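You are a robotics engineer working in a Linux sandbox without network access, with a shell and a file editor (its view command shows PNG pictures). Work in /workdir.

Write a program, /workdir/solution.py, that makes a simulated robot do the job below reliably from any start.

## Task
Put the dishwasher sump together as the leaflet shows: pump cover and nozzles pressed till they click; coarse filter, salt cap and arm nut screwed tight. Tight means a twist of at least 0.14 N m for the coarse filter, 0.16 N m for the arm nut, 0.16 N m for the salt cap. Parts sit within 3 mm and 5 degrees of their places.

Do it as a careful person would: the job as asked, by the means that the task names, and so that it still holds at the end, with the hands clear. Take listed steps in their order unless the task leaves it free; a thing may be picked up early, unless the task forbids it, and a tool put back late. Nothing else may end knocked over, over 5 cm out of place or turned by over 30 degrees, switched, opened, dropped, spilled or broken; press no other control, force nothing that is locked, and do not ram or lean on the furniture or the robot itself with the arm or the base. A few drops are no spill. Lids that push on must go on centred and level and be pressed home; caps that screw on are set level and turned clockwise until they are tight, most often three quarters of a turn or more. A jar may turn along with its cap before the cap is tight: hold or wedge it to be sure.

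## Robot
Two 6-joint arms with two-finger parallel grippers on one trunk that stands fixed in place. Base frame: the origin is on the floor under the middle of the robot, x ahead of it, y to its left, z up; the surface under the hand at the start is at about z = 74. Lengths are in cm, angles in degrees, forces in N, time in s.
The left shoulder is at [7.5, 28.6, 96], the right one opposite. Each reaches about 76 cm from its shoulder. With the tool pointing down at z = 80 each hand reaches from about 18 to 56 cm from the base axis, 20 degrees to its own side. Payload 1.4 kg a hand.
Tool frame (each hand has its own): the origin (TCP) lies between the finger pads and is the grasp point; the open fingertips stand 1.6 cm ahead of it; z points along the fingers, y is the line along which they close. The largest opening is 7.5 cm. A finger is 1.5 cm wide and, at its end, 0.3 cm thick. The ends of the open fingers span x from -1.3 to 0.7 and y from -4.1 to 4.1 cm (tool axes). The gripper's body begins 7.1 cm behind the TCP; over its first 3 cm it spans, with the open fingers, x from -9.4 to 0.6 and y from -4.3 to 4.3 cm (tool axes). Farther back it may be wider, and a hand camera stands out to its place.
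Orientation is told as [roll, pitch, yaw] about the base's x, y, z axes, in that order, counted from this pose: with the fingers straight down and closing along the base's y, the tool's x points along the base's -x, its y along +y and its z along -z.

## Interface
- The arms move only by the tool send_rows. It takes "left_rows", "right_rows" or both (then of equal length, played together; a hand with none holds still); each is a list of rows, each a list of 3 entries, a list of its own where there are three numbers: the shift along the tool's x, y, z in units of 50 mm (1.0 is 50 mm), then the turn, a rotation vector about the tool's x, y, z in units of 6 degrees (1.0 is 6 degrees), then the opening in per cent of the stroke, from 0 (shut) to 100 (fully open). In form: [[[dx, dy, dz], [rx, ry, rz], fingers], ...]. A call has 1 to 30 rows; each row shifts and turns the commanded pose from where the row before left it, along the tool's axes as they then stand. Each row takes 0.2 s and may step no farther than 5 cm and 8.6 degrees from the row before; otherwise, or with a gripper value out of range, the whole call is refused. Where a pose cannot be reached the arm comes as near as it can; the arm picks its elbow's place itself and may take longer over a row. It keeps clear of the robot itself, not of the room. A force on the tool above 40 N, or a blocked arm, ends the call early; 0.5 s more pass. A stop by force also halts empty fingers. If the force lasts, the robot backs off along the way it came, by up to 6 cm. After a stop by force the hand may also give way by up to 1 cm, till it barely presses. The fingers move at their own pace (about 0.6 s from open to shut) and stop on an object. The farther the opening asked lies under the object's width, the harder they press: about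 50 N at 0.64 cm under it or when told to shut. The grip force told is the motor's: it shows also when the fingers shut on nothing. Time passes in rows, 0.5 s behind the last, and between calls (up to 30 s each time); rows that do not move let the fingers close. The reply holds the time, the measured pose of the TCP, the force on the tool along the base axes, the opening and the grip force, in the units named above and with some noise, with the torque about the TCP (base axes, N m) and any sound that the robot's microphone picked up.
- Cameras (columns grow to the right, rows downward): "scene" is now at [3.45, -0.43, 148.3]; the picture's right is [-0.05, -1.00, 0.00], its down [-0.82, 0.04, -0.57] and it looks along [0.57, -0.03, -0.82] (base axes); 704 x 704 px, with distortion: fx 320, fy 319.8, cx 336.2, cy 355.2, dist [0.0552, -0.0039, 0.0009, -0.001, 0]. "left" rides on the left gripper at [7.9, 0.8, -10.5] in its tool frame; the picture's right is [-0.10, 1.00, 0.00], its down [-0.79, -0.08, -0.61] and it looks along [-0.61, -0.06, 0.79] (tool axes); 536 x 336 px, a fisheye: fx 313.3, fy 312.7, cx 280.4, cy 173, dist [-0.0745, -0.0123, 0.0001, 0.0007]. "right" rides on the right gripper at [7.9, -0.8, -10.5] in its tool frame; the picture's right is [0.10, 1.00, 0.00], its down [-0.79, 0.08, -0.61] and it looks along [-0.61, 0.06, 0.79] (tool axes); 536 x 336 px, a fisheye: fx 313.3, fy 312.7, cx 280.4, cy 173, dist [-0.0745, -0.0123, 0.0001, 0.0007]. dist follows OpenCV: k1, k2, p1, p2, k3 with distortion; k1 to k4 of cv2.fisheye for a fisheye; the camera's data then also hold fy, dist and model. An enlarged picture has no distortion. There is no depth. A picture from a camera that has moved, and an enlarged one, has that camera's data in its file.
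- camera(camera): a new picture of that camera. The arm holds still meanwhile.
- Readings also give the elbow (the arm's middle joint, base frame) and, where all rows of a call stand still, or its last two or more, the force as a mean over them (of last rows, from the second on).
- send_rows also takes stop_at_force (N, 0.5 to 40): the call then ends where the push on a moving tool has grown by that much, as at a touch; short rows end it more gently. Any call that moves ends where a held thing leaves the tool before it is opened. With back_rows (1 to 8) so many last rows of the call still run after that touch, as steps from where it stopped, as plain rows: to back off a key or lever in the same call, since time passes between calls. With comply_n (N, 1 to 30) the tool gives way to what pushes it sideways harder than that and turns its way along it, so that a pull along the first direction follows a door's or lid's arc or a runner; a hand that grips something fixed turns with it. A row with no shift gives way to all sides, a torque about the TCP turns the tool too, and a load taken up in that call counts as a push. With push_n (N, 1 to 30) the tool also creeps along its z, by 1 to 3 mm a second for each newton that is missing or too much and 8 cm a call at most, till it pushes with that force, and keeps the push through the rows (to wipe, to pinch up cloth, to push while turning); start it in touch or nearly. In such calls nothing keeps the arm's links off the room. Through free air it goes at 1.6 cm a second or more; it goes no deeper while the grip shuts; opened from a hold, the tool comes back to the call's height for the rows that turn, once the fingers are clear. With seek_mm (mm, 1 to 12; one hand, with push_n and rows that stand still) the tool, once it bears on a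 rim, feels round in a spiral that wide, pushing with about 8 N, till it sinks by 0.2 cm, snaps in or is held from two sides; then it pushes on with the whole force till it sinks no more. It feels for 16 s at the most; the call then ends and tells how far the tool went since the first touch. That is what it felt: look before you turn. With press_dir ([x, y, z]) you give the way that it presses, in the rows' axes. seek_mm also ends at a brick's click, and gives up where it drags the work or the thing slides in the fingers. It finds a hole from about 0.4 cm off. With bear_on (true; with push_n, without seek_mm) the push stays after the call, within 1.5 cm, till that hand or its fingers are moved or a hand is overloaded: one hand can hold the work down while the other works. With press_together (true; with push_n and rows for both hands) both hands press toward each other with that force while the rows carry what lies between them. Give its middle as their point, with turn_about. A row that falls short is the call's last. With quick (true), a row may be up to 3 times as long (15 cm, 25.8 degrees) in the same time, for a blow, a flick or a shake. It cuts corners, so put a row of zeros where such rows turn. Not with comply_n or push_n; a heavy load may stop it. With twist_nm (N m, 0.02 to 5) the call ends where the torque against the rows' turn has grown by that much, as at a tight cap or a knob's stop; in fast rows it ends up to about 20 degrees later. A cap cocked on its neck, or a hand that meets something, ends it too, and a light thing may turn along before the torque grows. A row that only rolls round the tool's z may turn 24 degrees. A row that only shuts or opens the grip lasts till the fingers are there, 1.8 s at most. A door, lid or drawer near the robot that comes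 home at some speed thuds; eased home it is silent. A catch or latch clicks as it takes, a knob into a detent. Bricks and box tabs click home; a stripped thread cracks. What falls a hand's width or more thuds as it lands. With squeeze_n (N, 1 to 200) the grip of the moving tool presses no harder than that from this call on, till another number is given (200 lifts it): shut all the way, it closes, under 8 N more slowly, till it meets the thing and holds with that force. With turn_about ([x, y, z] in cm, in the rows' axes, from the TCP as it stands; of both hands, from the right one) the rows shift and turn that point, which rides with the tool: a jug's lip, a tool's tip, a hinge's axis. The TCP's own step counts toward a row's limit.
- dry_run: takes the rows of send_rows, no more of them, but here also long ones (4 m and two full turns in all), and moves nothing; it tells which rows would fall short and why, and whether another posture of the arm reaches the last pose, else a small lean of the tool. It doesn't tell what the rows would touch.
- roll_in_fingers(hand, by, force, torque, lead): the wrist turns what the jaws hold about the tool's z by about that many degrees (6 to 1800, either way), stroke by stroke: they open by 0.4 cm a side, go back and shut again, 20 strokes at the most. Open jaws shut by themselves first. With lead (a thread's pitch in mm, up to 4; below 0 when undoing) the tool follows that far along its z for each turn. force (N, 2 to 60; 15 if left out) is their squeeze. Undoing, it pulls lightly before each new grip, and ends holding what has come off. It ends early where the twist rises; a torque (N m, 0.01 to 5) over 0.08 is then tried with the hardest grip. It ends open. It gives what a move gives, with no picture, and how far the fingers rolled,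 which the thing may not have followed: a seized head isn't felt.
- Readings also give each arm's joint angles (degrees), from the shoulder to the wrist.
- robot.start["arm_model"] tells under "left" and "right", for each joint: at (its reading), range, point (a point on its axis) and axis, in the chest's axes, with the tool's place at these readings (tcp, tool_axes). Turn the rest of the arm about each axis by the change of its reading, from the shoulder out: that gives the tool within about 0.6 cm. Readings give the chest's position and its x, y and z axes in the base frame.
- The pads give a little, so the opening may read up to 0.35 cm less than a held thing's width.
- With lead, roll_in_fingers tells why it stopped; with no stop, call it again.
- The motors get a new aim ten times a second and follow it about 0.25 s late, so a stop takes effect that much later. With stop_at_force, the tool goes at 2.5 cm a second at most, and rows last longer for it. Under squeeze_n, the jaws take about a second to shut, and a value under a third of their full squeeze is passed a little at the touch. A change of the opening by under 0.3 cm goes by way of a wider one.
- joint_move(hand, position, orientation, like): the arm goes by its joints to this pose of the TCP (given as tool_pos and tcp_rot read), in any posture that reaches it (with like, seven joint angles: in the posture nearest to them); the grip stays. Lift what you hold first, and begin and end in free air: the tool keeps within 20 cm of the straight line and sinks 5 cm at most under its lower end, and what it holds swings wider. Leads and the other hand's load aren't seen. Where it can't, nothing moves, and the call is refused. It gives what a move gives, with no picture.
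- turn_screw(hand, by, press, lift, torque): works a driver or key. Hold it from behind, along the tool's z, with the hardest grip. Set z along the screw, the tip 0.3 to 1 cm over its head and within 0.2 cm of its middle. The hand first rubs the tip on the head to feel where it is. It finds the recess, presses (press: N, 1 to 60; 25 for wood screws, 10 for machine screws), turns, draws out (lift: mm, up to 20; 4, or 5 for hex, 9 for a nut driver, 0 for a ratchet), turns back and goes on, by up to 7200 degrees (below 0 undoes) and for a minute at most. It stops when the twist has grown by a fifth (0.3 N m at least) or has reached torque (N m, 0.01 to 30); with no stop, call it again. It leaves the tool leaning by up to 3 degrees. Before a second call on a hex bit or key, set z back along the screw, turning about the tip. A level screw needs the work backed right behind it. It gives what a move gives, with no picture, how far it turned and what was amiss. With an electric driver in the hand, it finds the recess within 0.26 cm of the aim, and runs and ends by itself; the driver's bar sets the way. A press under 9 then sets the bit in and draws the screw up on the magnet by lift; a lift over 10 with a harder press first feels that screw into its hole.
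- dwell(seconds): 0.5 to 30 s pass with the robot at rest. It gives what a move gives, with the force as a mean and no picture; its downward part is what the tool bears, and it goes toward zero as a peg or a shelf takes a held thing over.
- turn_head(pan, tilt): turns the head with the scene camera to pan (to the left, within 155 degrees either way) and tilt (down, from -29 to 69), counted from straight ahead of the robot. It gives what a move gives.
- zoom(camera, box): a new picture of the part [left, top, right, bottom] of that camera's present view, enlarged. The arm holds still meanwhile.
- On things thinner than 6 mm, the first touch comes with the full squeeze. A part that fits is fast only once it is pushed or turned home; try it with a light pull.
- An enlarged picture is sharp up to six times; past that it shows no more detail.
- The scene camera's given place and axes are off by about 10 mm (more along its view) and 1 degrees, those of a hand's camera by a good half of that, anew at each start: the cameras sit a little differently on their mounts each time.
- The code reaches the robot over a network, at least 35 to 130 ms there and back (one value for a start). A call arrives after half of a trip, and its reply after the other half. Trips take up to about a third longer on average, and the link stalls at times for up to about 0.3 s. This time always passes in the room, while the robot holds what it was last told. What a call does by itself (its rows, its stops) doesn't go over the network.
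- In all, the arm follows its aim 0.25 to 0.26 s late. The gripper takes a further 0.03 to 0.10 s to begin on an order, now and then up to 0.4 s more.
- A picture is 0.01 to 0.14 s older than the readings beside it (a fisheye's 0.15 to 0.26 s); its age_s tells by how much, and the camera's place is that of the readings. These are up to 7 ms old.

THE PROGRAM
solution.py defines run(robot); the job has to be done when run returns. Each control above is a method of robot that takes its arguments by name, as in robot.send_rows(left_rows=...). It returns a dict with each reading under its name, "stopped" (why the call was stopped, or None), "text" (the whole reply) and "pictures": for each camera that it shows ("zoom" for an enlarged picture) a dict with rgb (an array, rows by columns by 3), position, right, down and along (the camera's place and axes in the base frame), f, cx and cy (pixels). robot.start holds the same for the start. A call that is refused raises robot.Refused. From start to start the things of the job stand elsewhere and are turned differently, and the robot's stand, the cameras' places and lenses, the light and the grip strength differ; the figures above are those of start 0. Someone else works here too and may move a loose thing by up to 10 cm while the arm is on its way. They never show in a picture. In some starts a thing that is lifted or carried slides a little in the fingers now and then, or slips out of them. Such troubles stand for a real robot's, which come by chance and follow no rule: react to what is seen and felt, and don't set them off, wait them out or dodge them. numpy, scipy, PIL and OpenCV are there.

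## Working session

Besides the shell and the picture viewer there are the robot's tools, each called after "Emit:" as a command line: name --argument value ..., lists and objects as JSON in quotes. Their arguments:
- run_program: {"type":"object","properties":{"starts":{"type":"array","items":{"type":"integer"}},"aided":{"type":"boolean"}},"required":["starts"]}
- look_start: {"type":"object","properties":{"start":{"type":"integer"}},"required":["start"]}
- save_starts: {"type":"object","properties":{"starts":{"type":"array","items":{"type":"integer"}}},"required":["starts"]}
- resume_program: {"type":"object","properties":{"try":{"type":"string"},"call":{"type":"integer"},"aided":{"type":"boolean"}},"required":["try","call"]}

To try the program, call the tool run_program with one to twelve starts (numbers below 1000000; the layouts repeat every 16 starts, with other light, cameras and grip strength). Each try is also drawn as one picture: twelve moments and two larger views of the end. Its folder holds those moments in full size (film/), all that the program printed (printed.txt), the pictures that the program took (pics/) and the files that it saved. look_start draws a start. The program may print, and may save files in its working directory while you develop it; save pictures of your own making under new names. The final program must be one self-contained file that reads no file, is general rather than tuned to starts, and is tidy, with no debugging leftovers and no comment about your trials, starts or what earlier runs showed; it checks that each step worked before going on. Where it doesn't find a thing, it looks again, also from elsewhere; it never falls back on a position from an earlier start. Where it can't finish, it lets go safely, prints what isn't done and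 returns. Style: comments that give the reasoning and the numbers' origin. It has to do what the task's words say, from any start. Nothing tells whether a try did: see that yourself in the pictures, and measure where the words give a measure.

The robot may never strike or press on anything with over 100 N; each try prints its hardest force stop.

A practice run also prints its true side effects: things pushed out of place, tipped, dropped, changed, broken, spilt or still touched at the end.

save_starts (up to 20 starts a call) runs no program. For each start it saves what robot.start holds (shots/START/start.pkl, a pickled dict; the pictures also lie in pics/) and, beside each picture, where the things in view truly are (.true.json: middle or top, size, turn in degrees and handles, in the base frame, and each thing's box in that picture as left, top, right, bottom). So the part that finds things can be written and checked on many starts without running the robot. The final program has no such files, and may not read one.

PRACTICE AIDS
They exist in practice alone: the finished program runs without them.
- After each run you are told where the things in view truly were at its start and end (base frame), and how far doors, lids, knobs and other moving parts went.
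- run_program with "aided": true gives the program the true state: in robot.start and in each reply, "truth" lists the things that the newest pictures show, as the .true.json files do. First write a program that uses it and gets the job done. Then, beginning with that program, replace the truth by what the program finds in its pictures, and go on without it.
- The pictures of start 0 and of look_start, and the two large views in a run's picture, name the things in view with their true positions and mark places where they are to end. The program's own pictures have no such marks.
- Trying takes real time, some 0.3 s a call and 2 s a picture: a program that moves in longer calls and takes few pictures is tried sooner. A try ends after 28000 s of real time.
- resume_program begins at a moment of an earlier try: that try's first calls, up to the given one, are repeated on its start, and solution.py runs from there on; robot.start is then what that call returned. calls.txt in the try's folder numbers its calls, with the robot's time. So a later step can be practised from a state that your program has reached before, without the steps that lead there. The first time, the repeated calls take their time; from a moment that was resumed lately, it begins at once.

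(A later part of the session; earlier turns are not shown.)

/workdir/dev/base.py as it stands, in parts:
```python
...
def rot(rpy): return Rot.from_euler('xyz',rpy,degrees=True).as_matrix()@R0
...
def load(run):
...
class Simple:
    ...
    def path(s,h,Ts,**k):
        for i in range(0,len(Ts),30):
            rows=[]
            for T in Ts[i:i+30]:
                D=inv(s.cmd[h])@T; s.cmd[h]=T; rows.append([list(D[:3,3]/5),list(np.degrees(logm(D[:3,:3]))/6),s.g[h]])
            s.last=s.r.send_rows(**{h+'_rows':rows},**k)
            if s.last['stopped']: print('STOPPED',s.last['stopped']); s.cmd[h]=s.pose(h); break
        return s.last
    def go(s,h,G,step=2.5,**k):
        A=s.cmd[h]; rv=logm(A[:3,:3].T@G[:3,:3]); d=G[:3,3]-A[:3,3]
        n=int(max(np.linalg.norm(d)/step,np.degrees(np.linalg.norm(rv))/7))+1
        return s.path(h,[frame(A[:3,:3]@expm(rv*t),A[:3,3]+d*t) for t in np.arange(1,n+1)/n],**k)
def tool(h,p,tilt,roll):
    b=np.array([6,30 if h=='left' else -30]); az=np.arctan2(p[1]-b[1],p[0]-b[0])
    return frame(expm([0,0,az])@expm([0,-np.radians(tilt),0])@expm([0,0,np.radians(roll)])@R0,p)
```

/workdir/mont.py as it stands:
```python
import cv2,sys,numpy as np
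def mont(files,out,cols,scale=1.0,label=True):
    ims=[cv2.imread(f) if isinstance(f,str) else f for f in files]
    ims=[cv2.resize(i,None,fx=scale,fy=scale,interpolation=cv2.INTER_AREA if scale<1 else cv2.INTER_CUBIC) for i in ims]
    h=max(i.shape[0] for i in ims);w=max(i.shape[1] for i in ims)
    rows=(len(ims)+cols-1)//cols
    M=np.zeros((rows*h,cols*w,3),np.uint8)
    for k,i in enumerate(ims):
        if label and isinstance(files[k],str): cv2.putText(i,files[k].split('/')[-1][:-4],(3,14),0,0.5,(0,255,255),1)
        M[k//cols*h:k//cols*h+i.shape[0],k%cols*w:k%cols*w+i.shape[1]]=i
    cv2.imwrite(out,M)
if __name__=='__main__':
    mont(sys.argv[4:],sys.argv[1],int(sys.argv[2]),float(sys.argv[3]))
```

View /workdir/tmp/a.png

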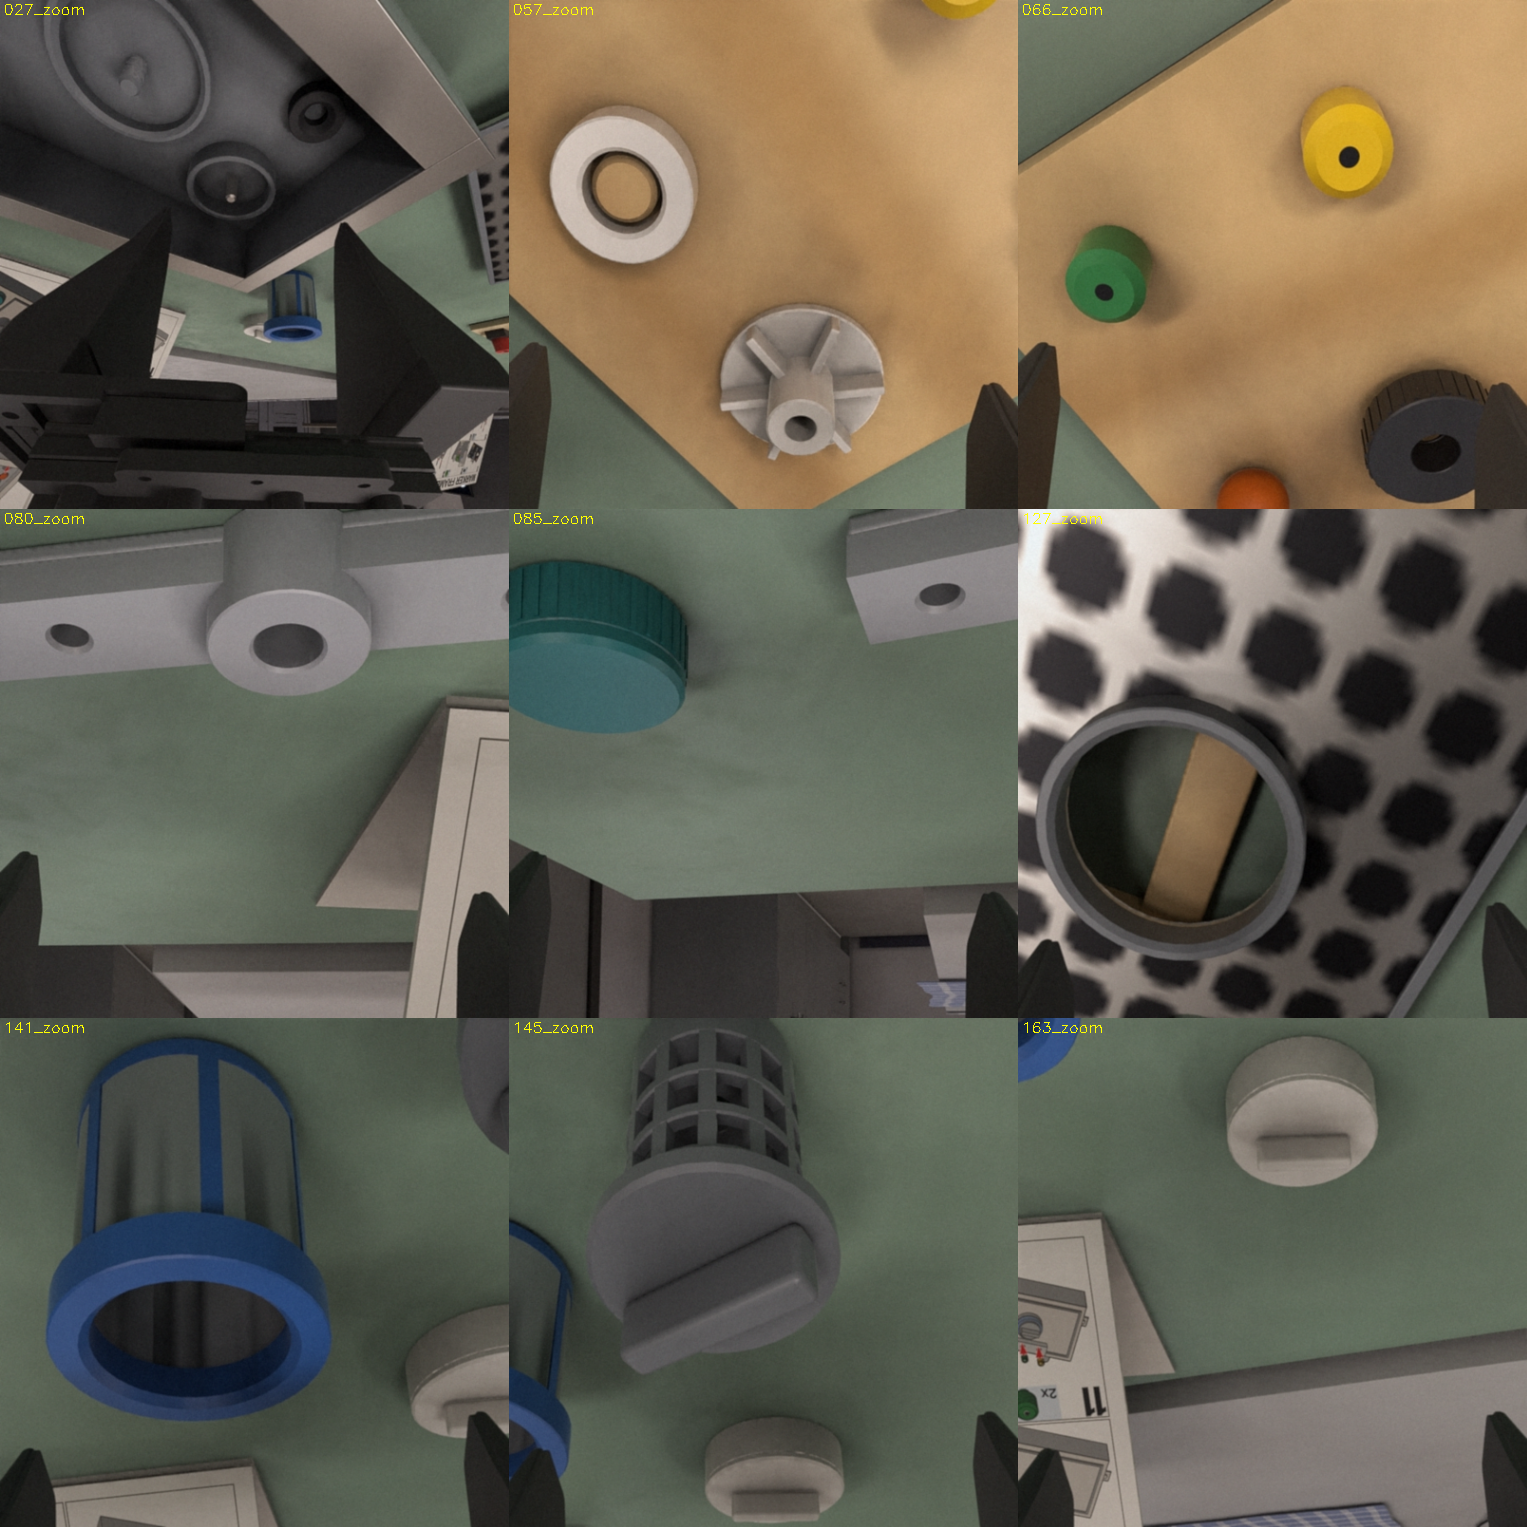

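```bash
cd /workdir; cat > src/10_geometry.py <<'E'
# ----------------------------------------------------------------------------------------------
# Geometry. Lengths are in cm, angles in radians, poses are 4 x 4 matrices.
# ----------------------------------------------------------------------------------------------
DEG = np.pi / 180
UP = np.array([0.0, 0.0, 1.0])
inv = np.linalg.inv
norm = np.linalg.norm


def rotation(vector):
    return cv2.Rodrigues(np.asarray(vector, float))[0]


def rotvec(matrix):
    return Rotation.from_matrix(matrix[:3, :3]).as_rotvec()


def turned(angle):
    return rotation([0, 0, angle])


def frame(axes=None, origin=(0, 0, 0)):
    pose = np.eye(4)
    if axes is not None:
        pose[:3, :3] = axes[:3, :3]
    pose[:3, 3] = origin
    return pose


def upright(x, y, z, yaw=0.0):
    return frame(turned(yaw), (x, y, z))


def shifted(pose, shift):
    return frame(pose, pose[:3, 3] + shift)


def nudged(pose, step):
    """The pose shifted by step[:3] and turned about its own origin by step[3:]."""
    return frame(rotation(step[3:]) @ pose[:3, :3], pose[:3, 3] + step[:3])


def offset(pose, base):
    """The step that nudges base into pose."""
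    return np.r_[pose[:3, 3] - base[:3, 3], rotvec(pose[:3, :3] @ base[:3, :3].T)]


def apply(pose, points):
    return np.asarray(points, float) @ pose[:3, :3].T + pose[:3, 3]


def yaw_of(pose):
    return np.arctan2(pose[1, 0] - pose[0, 1], pose[0, 0] + pose[1, 1])


def tilt_of(pose):
    return np.arccos(np.clip(pose[2, 2], -1, 1))


def wrapped(angle, period=2 * np.pi):
    return (angle + period / 2) % period - period / 2


def unit(vectors):
    return vectors / np.maximum(norm(vectors, axis=-1, keepdims=True), 1e-12)


E
cat > src/20_shape.py <<'E'
class Shape:
    """A rigid thing as the cameras see it: points along its edges, and the surfaces that hide."""

    def __init__(self, spacing):
        self.spacing = spacing
        self.points = np.zeros((0, 3))
        self.tangents = np.zeros((0, 3))
        self.bands = []     # turned surfaces: x, y, r0, z0, r1, z1
        self.flanks = []    # those of them whose outline shows
        self.blocks = []    # lowest and highest corner
        self.spheres = []   # height of the centre, radius

    def _along(self, length):
        count = max(2, int(length / self.spacing + 0.37))
        return (np.arange(count)[:, None] + 0.5) / count

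    def _add(self, points, tangents):
        self.points = np.vstack([self.points, points])
        self.tangents = np.vstack([self.tangents, np.broadcast_to(tangents, points.shape)])
        return self

    def lines(self, *corners):
        corners = np.array(corners, float)
        for a, b in zip(corners, corners[1:]):
            self._add(a + (b - a) * self._along(norm(b - a)), unit(b - a))
        return self

    def rectangle(self, x0, x1, y0, y1, z):
        return self.lines((x0, y0, z), (x1, y0, z), (x1, y1, z), (x0, y1, z), (x0, y0, z))

    def posts(self, x0, x1, y0, y1, z0, z1):
        for x, y in itertools.product((x0, x1), (y0, y1)):
            self.lines((x, y, z0), (x, y, z1))
        return self

    def circle(self, radius, z, at=(0, 0)):
        angle = 2 * np.pi * self._along(max(2 * np.pi * radius, 16 * self.spacing))
        cos, sin = np.cos(angle), np.sin(angle)
        return self._add(np.hstack([cos, sin, 0 * cos]) * radius + (*at, z),
                         np.hstack([-sin, cos, 0 * cos]))

    def block(self, x0, x1, y0, y1, z0, z1):
        self.blocks.append(((x0, y0, z0), (x1, y1, z1)))
        return self

    def sphere(self, z, radius):
        self.spheres.append((z, radius))
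        return self

    def lathe(self, profile, at=(0, 0), faint=()):
        """A turned body from its (radius, height) corners; the faint ones show no usable edge."""
        for index, (radius, z) in enumerate(profile):
            if radius > 0 and index not in faint:
                self.circle(radius, z, at)
        for (r0, z0), (r1, z1) in zip(profile, profile[1:]):
            self.bands.append((*at, r0, z0, r1, z1))
            if z1 - z0 > 0.25:
                self.flanks.append((*at, r0, z0, r1, z1))
        return self

    def edges(self, eye):
        """Edge points and their directions, with the outlines of round bodies seen from eye."""
        points, tangents = [self.points], [self.tangents]
        for x, y, r0, z0, r1, z1 in self.flanks:
            cosine = (r0 + (r1 - r0) * (eye[2] - z0) / (z1 - z0)) / np.hypot(eye[0] - x, eye[1] - y)
            for side in (-1, 1) if abs(cosine) < 0.9 else ():
                angle = np.arctan2(eye[1] - y, eye[0] - x) + side * np.arccos(cosine)
                out = np.array([np.cos(angle), np.sin(angle), 0])
                a, b = out * r0 + (x, y, z0), out * r1 + (x, y, z1)
                points.append(a + (b - a) * self._along(z1 - z0))
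                tangents.append(np.broadcast_to(unit(b - a), points[-1].shape))
        for z, radius in self.spheres:
            away = eye - z * UP
            across = unit(np.cross(away, (0.6, 0.8, 0)))
            upward = np.cross(unit(away), across)
            angle = 2 * np.pi * self._along(2 * np.pi * radius)
            ratio = radius ** 2 / (away @ away)
            points.append(z * UP + away * ratio + radius * np.sqrt(1 - ratio)
                          * (np.cos(angle) * across + np.sin(angle) * upward))
            tangents.append(np.cos(angle) * upward - np.sin(angle) * across)
        return np.vstack(points), np.vstack(tangents)

    def hides(self, eye, points, skin=0.04):
        """Which of the points lie behind a surface by more than skin, seen from eye."""
        ray = unit(eye - points)
        ray[np.abs(ray) < 1e-9] = 1e-9
        reach = norm(eye - points, axis=1)
        hidden = np.zeros(len(points), bool)
        dx, dy, dz = ray.T
        for low, high in self.blocks:
            a, b = (low - points) / ray, (high - points) / ray
            enter, leave = np.minimum(a, b).max(1), np.maximum(a, b).min(1)
            hidden |= (leave > np.maximum(enter, 0) + skin) & (enter < reach)
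        for x, y, r0, z0, r1, z1 in self.bands:
            px, py, pz = (points - (x, y, z0)).T
            if abs(z1 - z0) < 0.01:
                t = -pz / dz
                r = np.hypot(px + t * dx, py + t * dy)
                hidden |= (t > skin) & (t < reach) & ((r - r0) * (r - r1) < 0)
                continue
            slope = (r1 - r0) / (z1 - z0)
            r = r0 + slope * pz
            a = dx * dx + dy * dy - (slope * dz) ** 2 + 1e-12
            b = px * dx + py * dy - r * slope * dz
            root = b * b - a * (px * px + py * py - r * r)
            for sign in (-1, 1):
                t = (sign * np.sqrt(np.abs(root)) - b) / a
                share = (pz + t * dz) / (z1 - z0)
                hidden |= (root > 0) & (t > skin) & (t < reach) & (share > 0) & (share < 1)
        for z, radius in self.spheres:
            t = ((z * UP - points) * ray).sum(1)
            hidden |= (t > skin) & (norm(points + t[:, None] * ray - z * UP, axis=1) < radius)
        return hidden


E
cat > src/30_view.py <<'E'
class View:
    """An enlarged picture, which is a plain pinhole view, and where its camera is thought to be."""

    def __init__(self, picture, pose):
        self.rgb = np.asarray(picture["rgb"])
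        self.size = self.rgb.shape[0]
        self.f = float(picture["f"])
        self.centre = np.array([picture["cx"], picture["cy"]], float) - 0.5
        self.pose = pose
        self.blind = np.zeros(self.rgb.shape[:2], np.uint8)    # where the robot itself shows
        # The square root lifts edges in the dark tub to the weight of those on the bright table;
        # colour counts more than brightness, because shadows have none.
        red, green, blue = cv2.split(20 * np.sqrt(self.rgb.astype(np.float32) + 8))
        self.image = cv2.merge([cv2.GaussianBlur((red + green + blue) / 3, (0, 0), 0.6),
                                cv2.GaussianBlur(0.9 * (red - green), (0, 0), 0.9),
                                cv2.GaussianBlur(0.3 * (red + green - 2 * blue), (0, 0), 0.9)])
        self._maps = {}

    def project(self, points):
        """Pixels of points that are given in the camera's frame."""
        return self.centre + self.f * points[..., :2] / np.maximum(points[..., 2:], 0.1)

    def pixels(self, points):
        return self.project(apply(inv(self.pose), points))

    def ground(self, pixels, z):
        """Where the rays through these pixels meet the height z."""
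        flat = (np.asarray(pixels, float) - self.centre) / self.f
        rays = flat @ self.pose[:3, :2].T + self.pose[:3, 2]
        return self.pose[:3, 3] + rays * (z - self.pose[2, 3]) / rays[..., 2:]

    def shows(self, pixels, margin=4):
        inside = ((pixels > margin) & (pixels < self.size - 1 - margin)).all(-1)
        index = np.clip(pixels, 0, self.size - 1).astype(int)
        return inside & (self.blind[index[..., 1], index[..., 0]] == 0)

    def edges(self, things, others=()):
        """The visible edge points and directions of things, a list of (shape, pose).

        others may hide them. Edges that pass close behind another thing are left out too,
        because it is just how the two stand to each other that is not yet known."""
        eye = self.pose[:3, 3]
        found = [(pose, *shape.edges(apply(inv(pose), eye))) for shape, pose in things]
        points = np.vstack([apply(pose, p) for pose, p, _ in found])
        tangents = np.vstack([t @ pose[:3, :3].T for pose, _, t in found])
        keep = self.shows(self.pixels(points)) & ((points - eye) @ self.pose[:3, 2] > 3)
        keep &= np.abs((unit(points - eye) * tangents).sum(1)) < 0.97
        points, tangents = points[keep], tangents[keep]
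        beside = [0.12 * sign * self.pose[:3, axis] for axis in (0, 1) for sign in (-1, 1)]
        for group, shifts, skin in ((things, [0], 0.04), (others, beside, 0.5)):
            for (shape, pose), shift in itertools.product(group, shifts):
                back = inv(pose)
                keep = ~shape.hides(apply(back, eye), apply(back, points + shift), skin)
                points, tangents = points[keep], tangents[keep]
        return points, tangents

    def outline(self, points, tangents):
        """Pixels and unit normals of edge points."""
        pixels = self.pixels(points)
        along = unit(self.pixels(points + 0.01 * tangents) - pixels)
        return pixels, along[:, ::-1] * (1, -1)

    def crossings(self, pixels, normals, reach, count=5):
        """The strongest edges along each normal: their distances and strengths (0 to 1)."""
        steps = np.arange(-reach - 2, reach + 3, dtype=np.float32)
        total = 0
        for aside in (-2.4, -1.2, 0, 1.2, 2.4):
            grid = ((pixels + aside * normals[:, ::-1] * (1, -1))[:, None]
                    + steps[:, None] * normals[:, None]).astype(np.float32)
            total = total + cv2.remap(self.image, grid, None, cv2.INTER_LINEAR,
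                                      borderMode=cv2.BORDER_REPLICATE)
        slope = norm(total[:, 2:] - total[:, :-2], axis=2) / 10
        before, here, after = slope[:, :-2], slope[:, 1:-1], slope[:, 2:]
        peaks = np.where((here >= before) & (here > after), here, 0)
        places = steps[2:-2] + 0.5 * (after - before) / np.maximum(2 * here - before - after, 1e-6)
        order = np.argsort(-peaks, axis=1)[:, :count]
        peaks = np.take_along_axis(peaks, order, 1)
        places = np.where(peaks > 0, np.take_along_axis(places, order, 1), 99)
        peaks = np.maximum(peaks - 0.6, 0)    # the cameras' grain gives slopes up to about 0.6
        return places, peaks / (peaks + 1.5)

    def edge_maps(self, slack):
        """For eight directions: how near each pixel is to an edge that runs that way (0 to 1)."""
        if slack not in self._maps:
            image = cv2.GaussianBlur(self.image, (0, 0), 0.9)
            gx, gy = (cv2.Sobel(image, cv2.CV_32F, a, 1 - a) / 8 for a in (1, 0))
            xx, yy, xy = (gx * gx).sum(2), (gy * gy).sum(2), (gx * gy).sum(2)
            strength = np.maximum(np.hypot(xx - yy, 2 * xy) ** 0.5 - 0.7, 0)
            strength /= strength + 1.2
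            angle = 0.5 * np.arctan2(2 * xy, xx - yy)
            disc = cv2.getStructuringElement(cv2.MORPH_ELLIPSE, (2 * (slack // 2) + 1,) * 2)
            maps = []
            for direction in np.arange(8) * np.pi / 8:
                agrees = np.clip(1.8 - np.abs(wrapped(angle - direction, np.pi)) / 0.24, 0, 1)
                spread = cv2.dilate((strength * agrees).astype(np.float32), disc)
                maps.append(cv2.GaussianBlur(spread, (0, 0), 0.4 * slack))
            self._maps[slack] = np.array(maps)
        return self._maps[slack]

    def match(self, pixels, normals, slack):
        """How well outlines (any leading axes, then points) lie on edges of the picture."""
        direction = np.round(np.arctan2(normals[..., 1], normals[..., 0]) * 8 / np.pi).astype(int) % 8
        index = np.clip(np.round(pixels), 0, self.size - 1).astype(int)
        near = self.edge_maps(slack)[direction, index[..., 1], index[..., 0]]
        return np.where(self.shows(pixels, 1), near, 0.15).mean(-1)


E
cat > dev/lib.py <<'E'
import sys,itertools,collections; sys.path.insert(0,'/workdir/dev'); sys.path.insert(0,'/workdir')
from base import *
from mont import mont
from scipy.spatial.transform import Rotation
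for _f in sorted(glob.glob('/workdir/src/*.py')): exec(compile(open(_f).read(),_f,'exec'))
def told(p): return frame(Rotation.from_matrix(np.array([p['right'],p['down'],p['along']]).T).as_matrix(),p['position'])
def rgbpic(p): p=dict(p); p['rgb']=cv2.imread(p['file'])[...,::-1].copy(); return p
def draw(v,pts,col=(0,0,255),im=None,s=1):
    if im is None: im=cv2.resize(v.rgb[...,::-1].copy(),None,fx=s,fy=s,interpolation=cv2.INTER_CUBIC)
    for u in v.pixels(pts): cv2.circle(im,tuple(np.clip(((u+.5)*s-.5)*16,-1e6,1e6).astype(int).tolist()),10,col,-1,cv2.LINE_AA,4)
    return im
E
cat > solution.py <<'E'
import sys; sys.path.insert(0,'/workdir/dev')
from base import *
def run(robot):
    S=Simple(robot); W=[90,0,470,336]
    # fingers against the plain table at several openings
    S.go('right',tool('right',(28,-18,79),0,0)); S.go('left',tool('left',(26,10,101),0,-20)); S.go('left',tool('left',(26,8,79),0,-20))
    for h in ('right','left'):
        for g in (100,60,20,0):
            S.g[h]=g; r=S.path(h,[S.cmd[h]]*2); print(r[h+'_gripper_width']); S.r.zoom(camera=h,box=W); S.r.zoom(camera=h,box=[170,30,390,250])
    # right gripper seen by the left camera
    S.g['left']=100; S.g['right']=30
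    S.go('right',frame(rot([0,0,0]),(30,-6,82)))
    S.go('left',frame(rot([0,-10,-80]),(29,1.5,91))); S.path('left',[S.cmd['left']]*2)
    S.r.zoom(camera='left',box=W); S.r.zoom(camera='left',box=[200,90,360,250]); S.r.zoom(camera='right',box=W)
    S.go('left',frame(rot([0,-40,-85]),(29,1.5,87))); S.path('left',[S.cmd['left']]*2)
    S.r.zoom(camera='left',box=W); S.r.zoom(camera='left',box=[200,40,360,200])
E
```

```text
(no output)
```

Emit:
run_program --starts '[3]'

```text
start 3: the program ran to its end; ended at 26 s after 37 calls; force stops 0; side effects: su sieve is still touched; picture: runs/006_start3/film.png
truly, at the start (base frame, cm): pump impeller middle [38.3, -30.4, 76.3], turned -84.0 degrees; valve ball middle [39.8, -45.5, 76.0], turned 6.0 degrees; flat sieve middle [38.2, 20.3, 76.0], turned -104.0 degrees; fine filter middle [60.7, 15.3, 77.0], turned -93.0 degrees; thrust ring middle [38.8, -35.8, 75.7], turned -84.0 degrees; nozzle arm middle [64.8, -34.7, 75.0], turned -86.0 degrees; pump cover middle [73.0, 21.4, 75.5], turned -105.0 degrees; coarse filter middle [56.6, 23.4, 77.6], turned -72.0 degrees; arm nut middle [39.3, -40.9, 76.0], turned -84.0 degrees; yellow nozzle middle [32.8, -40.7, 75.6], turned -84.0 degrees; green nozzle middle [31.8, -30.7, 75.6], turned -84.0 degrees; green nozzle middle [33.3, -45.7, 75.6], turned -84.0 degrees; yellow nozzle middle [32.3, -35.7, 75.6], turned -84.0 degrees; salt cap middle [66.6, -51.8, 74.9], turned -72.0 degrees; sieve rest middle [38.5, 21.5, 74.7], turned -104.0 degrees; peg board middle [36.5, -37.8, 74.9], turned -84.0 degrees
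truly, at the end (base frame, cm): pump impeller middle [38.3, -30.4, 76.3], turned -84.0 degrees; valve ball middle [39.8, -45.5, 76.0], turned 6.0 degrees; flat sieve middle [38.3, 20.4, 76.1], turned -106.0 degrees; fine filter middle [60.7, 15.3, 77.0], turned -93.0 degrees; thrust ring middle [38.8, -35.8, 75.7], turned -84.0 degrees; nozzle arm middle [64.8, -34.7, 75.0], turned -86.0 degrees; pump cover middle [73.0, 21.4, 75.5], turned -105.0 degrees; coarse filter middle [56.6, 23.4, 77.6], turned -72.0 degrees; arm nut middle [39.3, -40.9, 76.0], turned -84.0 degrees; yellow nozzle middle [32.8, -40.7, 75.6], turned -84.0 degrees; green nozzle middle [31.8, -30.7, 75.6], turned -84.0 degrees; green nozzle middle [33.3, -45.7, 75.6], turned -84.0 degrees; yellow nozzle middle [32.3, -35.7, 75.6], turned -84.0 degrees; salt cap middle [66.6, -51.8, 74.9], turned -72.0 degrees; sieve rest middle [38.7, 21.6, 74.7], turned -106.0 degrees; peg board middle [36.5, -37.8, 74.9], turned -84.0 degrees
7.49
4.49
1.48
0.0
7.49
4.49
1.48
0.0
```

```bash
cd /workdir; R=$(ls -d runs/* | tail -1); echo $R; ls $R/pics/*zoom.png | xargs -n1 basename | tr '\n' ' '; F=($R/pics/*zoom.png); python3 mont.py tmp/a.png 3 1 ${F[0]} ${F[1]} ${F[5]} ${F[8]} ${F[9]} ${F[4]} ${F[17]} ${F[19]} ${F[20]}
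```

```text
runs/006_start3
006_zoom.png 007_zoom.png 009_zoom.png 010_zoom.png 013_zoom.png 014_zoom.png 016_zoom.png 017_zoom.png 019_zoom.png 020_zoom.png 022_zoom.png 023_zoom.png 026_zoom.png 027_zoom.png 029_zoom.png 030_zoom.png 035_zoom.png 036_zoom.png 037_zoom.png 040_zoom.png 041_zoom.png 
```

View /workdir/tmp/a.png

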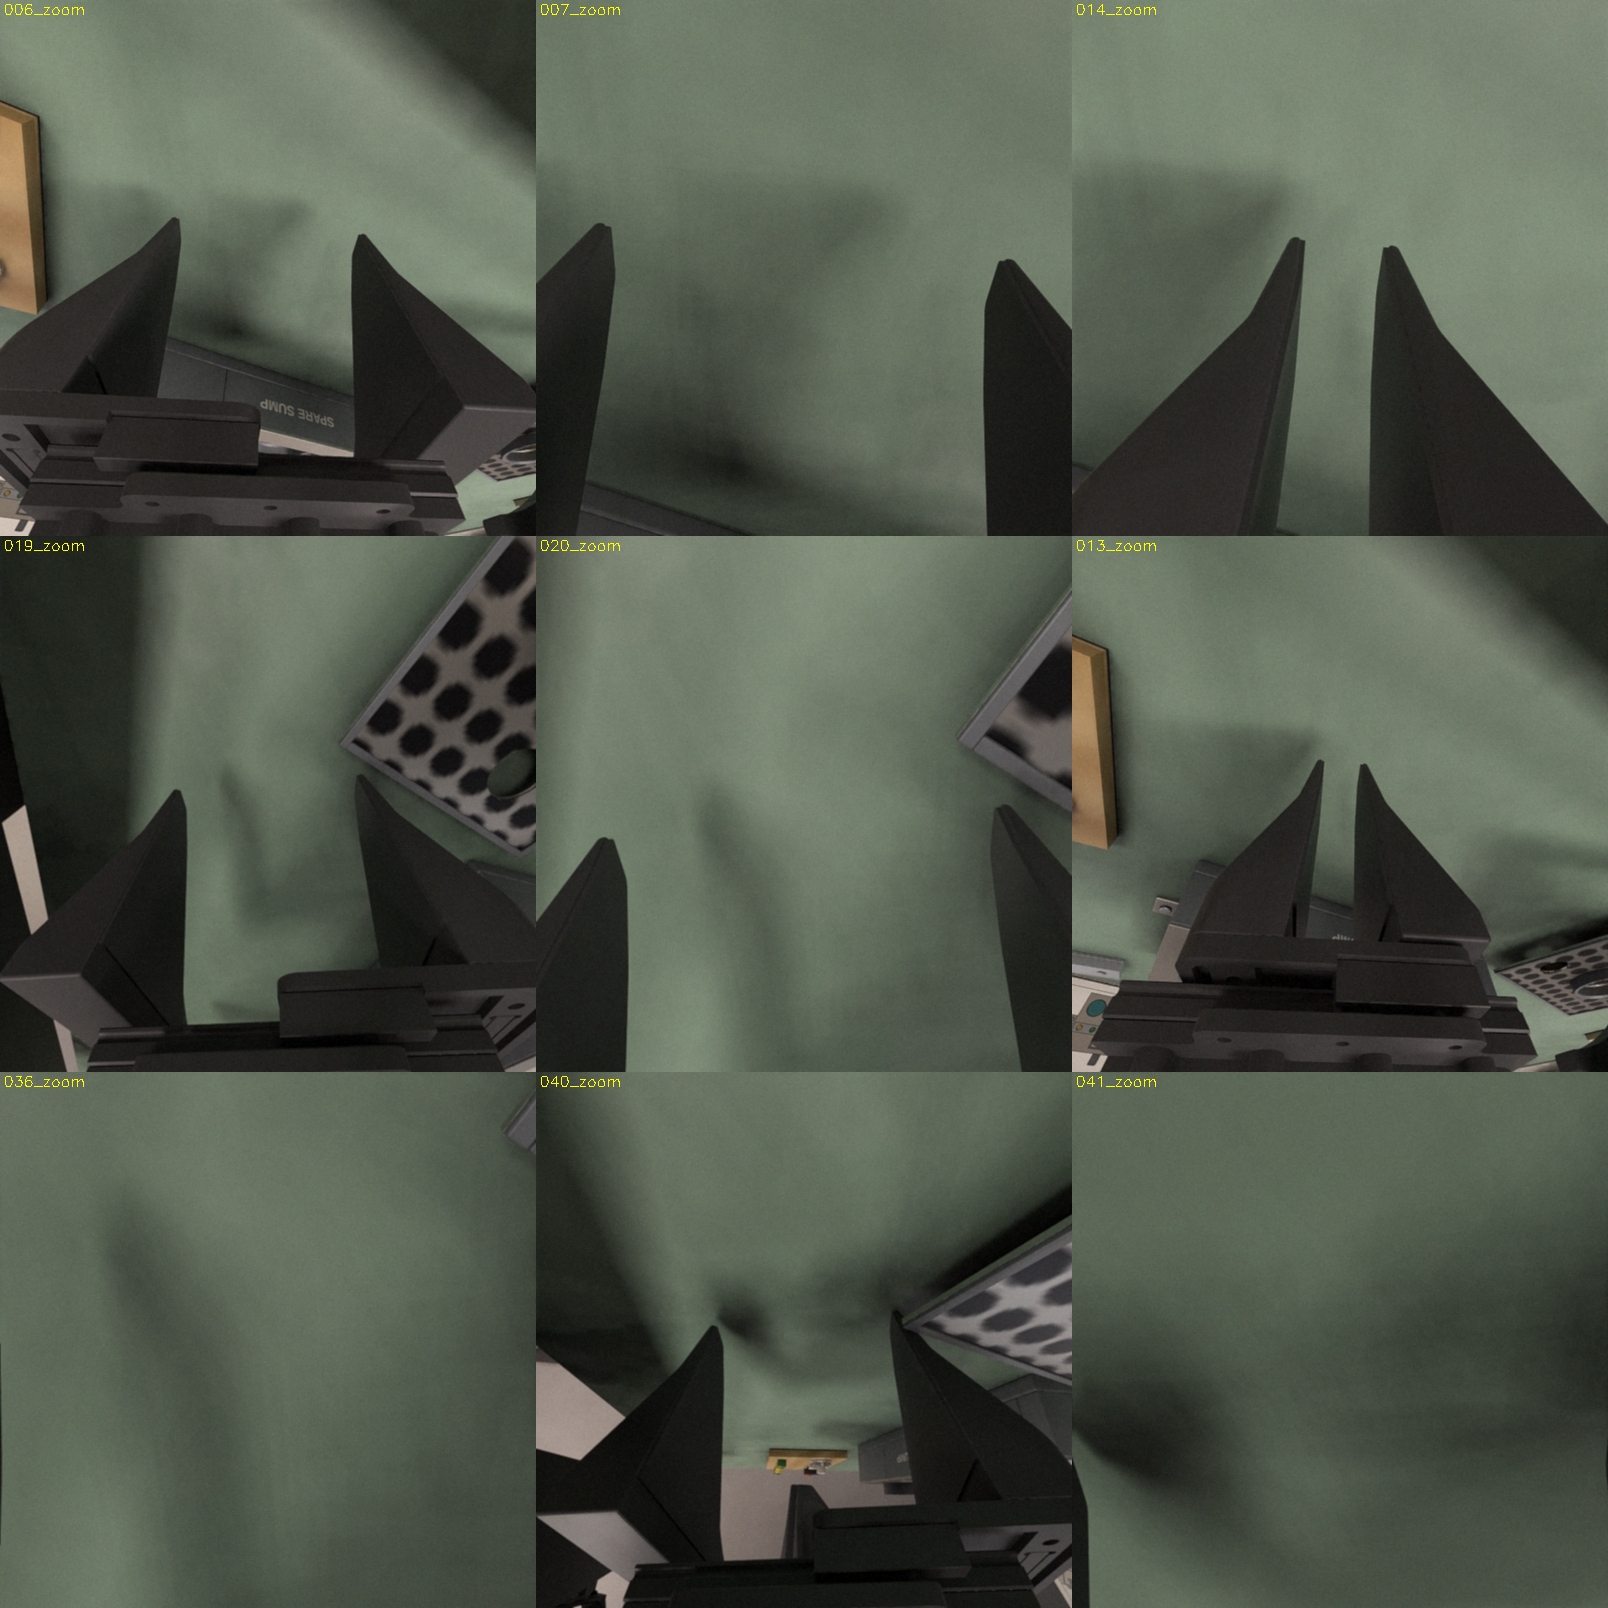

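```bash
cd /workdir; cat > tmp/t.py <<'E'
import sys; sys.path.insert(0,'dev')
from lib import *
L=load('runs/006_start3')
std=set(L[0][3])
for n,name,k,r in L[27:]:
    if name=='send_rows': print(n,list(k),len(list(k.values())[0]),r['left_tool_pos'],r['left_tcp_rot'],r['right_tool_pos'],r['stopped'],{a:b for a,b in r.items() if a not in std and 'mean' not in a and 'allow' not in a})
E
python3 tmp/t.py
```

```text
28 ['right_rows'] 6 [26.04, 8.07, 79.15] [-0.1, 0.1, -67.5] [29.94, -7.35, 81.7] None {'right hand out of reach, approached as far as the arm can': 'row 6 (row 6: the arm would meet the other arm; short by 1.0 cm and 2.0 degrees)', 'the right forearm leant on something, up to 6 N': ''}
29 ['left_rows'] 6 [26.04, 8.09, 79.16] [-0.1, 0.1, -67.7] [29.95, -7.35, 81.69] None {'left hand out of reach, approached as far as the arm can': 'row 1 (row 1: the arm would meet the other arm; short by 2.3 cm and 3.0 degrees)'}
30 ['left_rows'] 2 [26.05, 8.08, 79.15] [-0.1, 0.1, -67.6] [29.95, -7.34, 81.69] None {}
34 ['left_rows'] 5 [25.85, 8.69, 76.48] [-0.6, -29.4, -71.1] [29.92, -7.31, 81.69] None {}
35 ['left_rows'] 2 [25.85, 8.7, 76.47] [-0.6, -29.4, -71.1] [29.92, -7.3, 81.69] None {}
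```

```bash
cd /workdir; cat > src/40_fit.py <<'E'
# quality: share of the visible edges that were found; spread: covariance of a nudge of the pose.
Fit = collections.namedtuple("Fit", "pose quality spread count")


def doubt(across, height, tilt, yaw):
    """A covariance for nudges, from standard deviations in cm and degrees."""
    return np.diag([across, across, height, tilt * DEG, tilt * DEG, yaw * DEG]) ** 2 + 1e-10 * np.eye(6)


def lever(arm):
    """Turns a nudge about one point into the same motion told about a point arm further on."""
    matrix = np.eye(6)
    matrix[:3, 3:] = np.cross(arm, np.eye(3))
    return matrix


def normal_motion(view, points, normals, pivot):
    """How far each edge point moves along its normal, in pixels, per unit of a nudge about pivot."""
    local = apply(inv(view.pose), points)
    depth = local[:, 2:]
    inward = -(normals * local[:, :2]).sum(1, keepdims=True) / depth
    by_shift = view.f / depth * np.hstack([normals, inward]) @ view.pose[:3, :3].T
    return np.hstack([by_shift, np.cross(points - pivot, by_shift)])


def likely_poses(view, parts, pose, prior, others, count):
    """A random search through the prior that narrows down; gives the few best distinct poses."""
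    points, tangents = view.edges([(shape, pose @ place) for shape, place in parts], others)
    if len(points) < 12:
        return []
    random = np.random.default_rng(0)
    some = random.permutation(len(points))[:220]
    points = points[some]
    normals = view.outline(points, tangents[some])[1]
    root = np.linalg.cholesky(prior)
    motion = normal_motion(view, points, normals, pose[:3, 3]) @ root / np.sqrt(len(points))
    _, gains, axes = np.linalg.svd(motion, full_matrices=False)
    root = root @ axes.T
    draws = 1.2 * random.standard_normal((int(np.clip(np.prod(1 + gains / 1.5) * 12, 300, 6000)), 6))
    for slack in (11, 7, 3) if gains[0] > 6 else (5, 3):
        steps = draws @ root.T
        turns = Rotation.from_rotvec(-steps[:, 3:]).as_matrix()
        pixels = view.pixels((points - pose[:3, 3]) @ turns + (pose[:3, 3] + steps[:, :3])[:, None])
        order = np.argsort(0.003 * (draws ** 2).sum(1) - view.match(pixels, normals, slack))[:400]
        best = []
        while len(order) and len(best) < 24:
            best.append(order[0])
            order = order[norm((draws[order] - draws[order[0]]) * gains, axis=1) > 1 + slack / 3]
        kept = draws[best]
        scatter = random.standard_normal((50, *kept.shape)) * np.minimum(0.2 * slack / gains, 0.6)
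        draws = np.vstack([kept, (kept + scatter).reshape(-1, 6)])
    return [nudged(pose, root @ draw) for draw in kept[:count]]


def snapped(views, parts, pose, guess, prior, others, widths=(3.0, 1.5, 0.8)):
    """Pulls the model's edges on to the nearest edges of the pictures, ever more choosily."""
    stiffness = inv(prior)
    for width in widths:
        motions, places, strengths, weights = [], [], [], []
        for view in views:
            points, tangents = view.edges([(shape, pose @ place) for shape, place in parts], others)
            if len(points) < 8:
                continue
            pixels, normals = view.outline(points, tangents)
            motions.append(normal_motion(view, points, normals, pose[:3, 3]))
            place, strength = view.crossings(pixels, normals, int(3 * width) + 2)
            places.append(place)
            strengths.append(strength)
            # Points less than 8 pixels apart share their errors, so they share their weight.
            apart = np.median(norm(np.diff(pixels, axis=0), axis=1))
            weights.append(np.full(len(points), min(apart / 8, 1)))
        if not motions:
            return Fit(guess, 0.0, prior, 0)
        motion, place, strength, weight = map(np.concatenate, (motions, places, strengths, weights))
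        step, gone = np.zeros(6), offset(pose, guess)
        for narrowing in (1, 1, 0.8, 0.8, 0.65, 0.65):
            miss = place - (motion @ step)[:, None]
            pull = strength ** 2 * np.exp(-0.5 * (miss / (width * narrowing)) ** 2)
            pull *= (weight / (pull.sum(1) + 0.15) / (width * narrowing) ** 2)[:, None]
            known = stiffness + motion.T @ (motion * pull.sum(1, keepdims=True))
            step = np.linalg.solve(known, motion.T @ (pull * place).sum(1) - stiffness @ gone)
        pose = nudged(pose, step)
    miss = place - (motion @ step)[:, None]
    found = (np.minimum(strength / 0.5, 1) * np.exp(-0.5 * miss ** 2)).max(1)
    return Fit(pose, np.average(found, weights=weight), inv(known), len(found))


def fitted(views, parts, guess, prior, others=(), tries=3):
    """The pose near guess at which parts, a list of (shape, place), best explain the pictures."""
    starts = [guess] + likely_poses(views[0], parts, guess, prior, others, tries)
    fits = [snapped(views, parts, start, guess, prior, others) for start in starts]
    most = max(fit.count for fit in fits) + 1

    def merit(fit):
        gone = offset(fit.pose, guess)
        return fit.quality * (fit.count / most) ** 0.3 - 0.002 * gone @ np.linalg.solve(prior, gone)

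    return max(fits, key=merit)


E
cat > dev/sumpcal.py <<'E'
from lib import *
P=dict(L=14.25,W=7.75,H=5.,x0=-12.75,x1=6.25,w=6.,fl=0.8,px=-9.1,py=2.4,pro=2.5,pri=2.2,pz=1.7,pinr=.25,pinz=2.3,fx=-2.8,fy=-.4,fro=3.,fri=2.65,fz=1.4,studr=.35,studz=2.3,
 sx=-9.8,sy=-3.3,sro=1.25,sri=.6,sz=1.4,cx=3.5,cy=1.85,cr=1.2,cz=8.6,c2r=.6,c2z=11.5,c3r=.45,c3z=12.8,nx=10.55,ny=-3.9,nro=2.,nri=1.5,nz=6.2)
def sump(p):
    g=type('o',(),p); s=Shape(0.3)
    s.rectangle(-g.L,g.L,-g.W,g.W,g.H).rectangle(-g.L,g.L,-g.W,g.W,0).posts(-g.L,g.L,-g.W,g.W,0,g.H).rectangle(g.x0,g.x1,-g.w,g.w,g.H).rectangle(g.x0,g.x1,-g.w,g.w,g.fl)
    s.block(-g.L,g.x0,-g.W,g.W,0,g.H).block(g.x1,g.L,-g.W,g.W,0,g.H).block(-g.L,g.L,-g.W,-g.w,0,g.H).block(-g.L,g.L,g.w,g.W,0,g.H).block(-g.L,g.L,-g.W,g.W,0,g.fl)
    def tube(x,y,ro,ri,z0,z1): s.lathe([(ro,z0),(ro,z1),(ri,z1),(ri,z0)],(x,y),faint=(0,3))
    tube(g.px,g.py,g.pro,g.pri,g.fl,g.pz); tube(g.fx,g.fy,g.fro,g.fri,g.fl,g.fz); tube(g.sx,g.sy,g.sro,g.sri,g.fl,g.sz); tube(g.nx,g.ny,g.nro,g.nri,g.H,g.nz)
    s.circle(g.sro,g.fl,(g.sx,g.sy)).circle(g.nro,g.H,(g.nx,g.ny))
    s.lathe([(g.pinr,g.fl),(g.pinr,g.pinz),(0,g.pinz)],(g.px,g.py),faint=(0,))
    s.lathe([(g.studr,g.fl),(g.studr,g.studz),(0,g.studz)],(g.fx,g.fy),faint=(0,))
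    s.lathe([(g.cr,g.fl),(g.cr,g.cz),(g.c2r,g.cz),(g.c2r,g.c2z),(g.c3r,g.c2z),(g.c3r,g.c3z),(0,g.c3z)],(g.cx,g.cy),faint=(4,))
    return s
def blind(v):
    for poly in ([(176,205),(192,225),(172,390),(345,390),(345,225),(362,205),(536,350),(536,536),(0,536),(0,335)],):
        cv2.fillPoly(v.blind,[np.array(poly)],1)
def bundle(views,build,P,fixed=(),iters=(2,2,1.5,1,1,.7,.7,.5,.5),sig=0.3,camprior=None):
    keys=[k for k in P if k not in fixed]; P0=dict(P)
    for w in iters:
        S=build(P); Ss=[build({**P,k:P[k]+1e-5}) for k in keys]
        H=np.eye(len(keys))/sig**2; b=-np.array([P[k]-P0[k] for k in keys])/sig**2; back=[];res=[]
        for v in views:
            eye=v.pose[:3,3]; A,T=S.edges(eye); keep=v.shows(v.pixels(A))&~S.hides(eye,A)&((A-eye)@v.pose[:3,2]>3)
            if keep.sum()<10: continue
            u,n=v.outline(A[keep],T[keep]); J=normal_motion(v,A[keep],n,np.zeros(3))
            D=np.array([((s.edges(eye)[0][keep]-A[keep])*J[:,:3]).sum(1)/1e-5 for s in Ss]).T
            pl,st=v.crossings(u,n,int(3*w)+2); pull=st**2*np.exp(-.5*(pl/w)**2); pull/=(pull.sum(1)+.15)[:,None]*w*w
            W=pull.sum(1); r=(pull*pl).sum(1)
            Hc=J.T@(J*W[:,None])+(np.diag([1,1,1,300,300,300]) if camprior is None else inv(camprior)); Hx=J.T@(D*W[:,None]); bc=J.T@r
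            H+=D.T@(D*W[:,None])-Hx.T@np.linalg.solve(Hc,Hx); b+=D.T@r-Hx.T@np.linalg.solve(Hc,bc); back.append((v,Hc,Hx,bc)); res.append(np.sqrt((pull*pl**2).sum()/W.sum()))
        d=np.linalg.solve(H,b)
        for k,x in zip(keys,d): P[k]+=x
        for v,Hc,Hx,bc in back: v.pose=inv(nudged(np.eye(4),np.linalg.solve(Hc,bc-Hx@d)))@v.pose
    print('rms',np.mean(res),' '.join(f'{k}={P[k]:.3f}({s:.3f})' for k,s in zip(keys,np.sqrt(np.diag(inv(H))))))
if __name__=='__main__':
    L=load('runs/005_start3'); G=upright(47.38,-8.55,74,-np.pi/2); S=sump(P); views=[]
    for n,name,k,r in L:
        if name=='send_rows': last=r
        if name!='zoom' or k['box'][0]==190: continue
        p=r['pictures']['zoom']; v=View(rgbpic(p),told(p)); v.told=told(p); v.cam=k['camera']; v.n=n
        if k['camera']!='scene':
            blind(v); v.last=last
            if abs(last[k['camera']+'_tool_pos'][1]+5)>16: continue
        t=time.time(); Lv=lever(G[:3,3]-v.pose[:3,3])
        f=fitted([v],[(S,np.eye(4))],G,Lv@doubt(.7,.7,2,2)@Lv.T,tries=5); v.pose=inv(f.pose)@v.pose
        print(n,k['camera'],round(f.quality,2),f.count,offset(G@v.pose,v.told)*[1,1,1,57.3,57.3,57.3],round(time.time()-t,2)); 
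        if f.quality>.4: views.append(v)
    bundle(views,sump,P,fixed=('L',)); bundle(views,sump,P,fixed=('L',)); S=sump(P)
    pickle.dump([(v.n,v.cam,v.told,v.pose,getattr(v,'last',None)) for v in views],open('tmp/v.pkl','wb'))
    mont([draw(v,v.edges([(S,np.eye(4))])[0],s=704/v.size)[:560] for v in [views[i] for i in (0,3,7,15)]],'tmp/a.png',2)
E
PYTHONPATH=dev python3 dev/sumpcal.py
```

```text
Traceback (most recent call last):
  File "/workdir/dev/sumpcal.py", line 1, in <module>
    from lib import *
  File "/workdir/dev/lib.py", line 2, in <module>
    from base import *
  File "/workdir/dev/base.py", line 1, in <module>
    import cv2, numpy as np, time, os, sys, pickle, json, glob
ModuleNotFoundError: No module named 'cv2'
```

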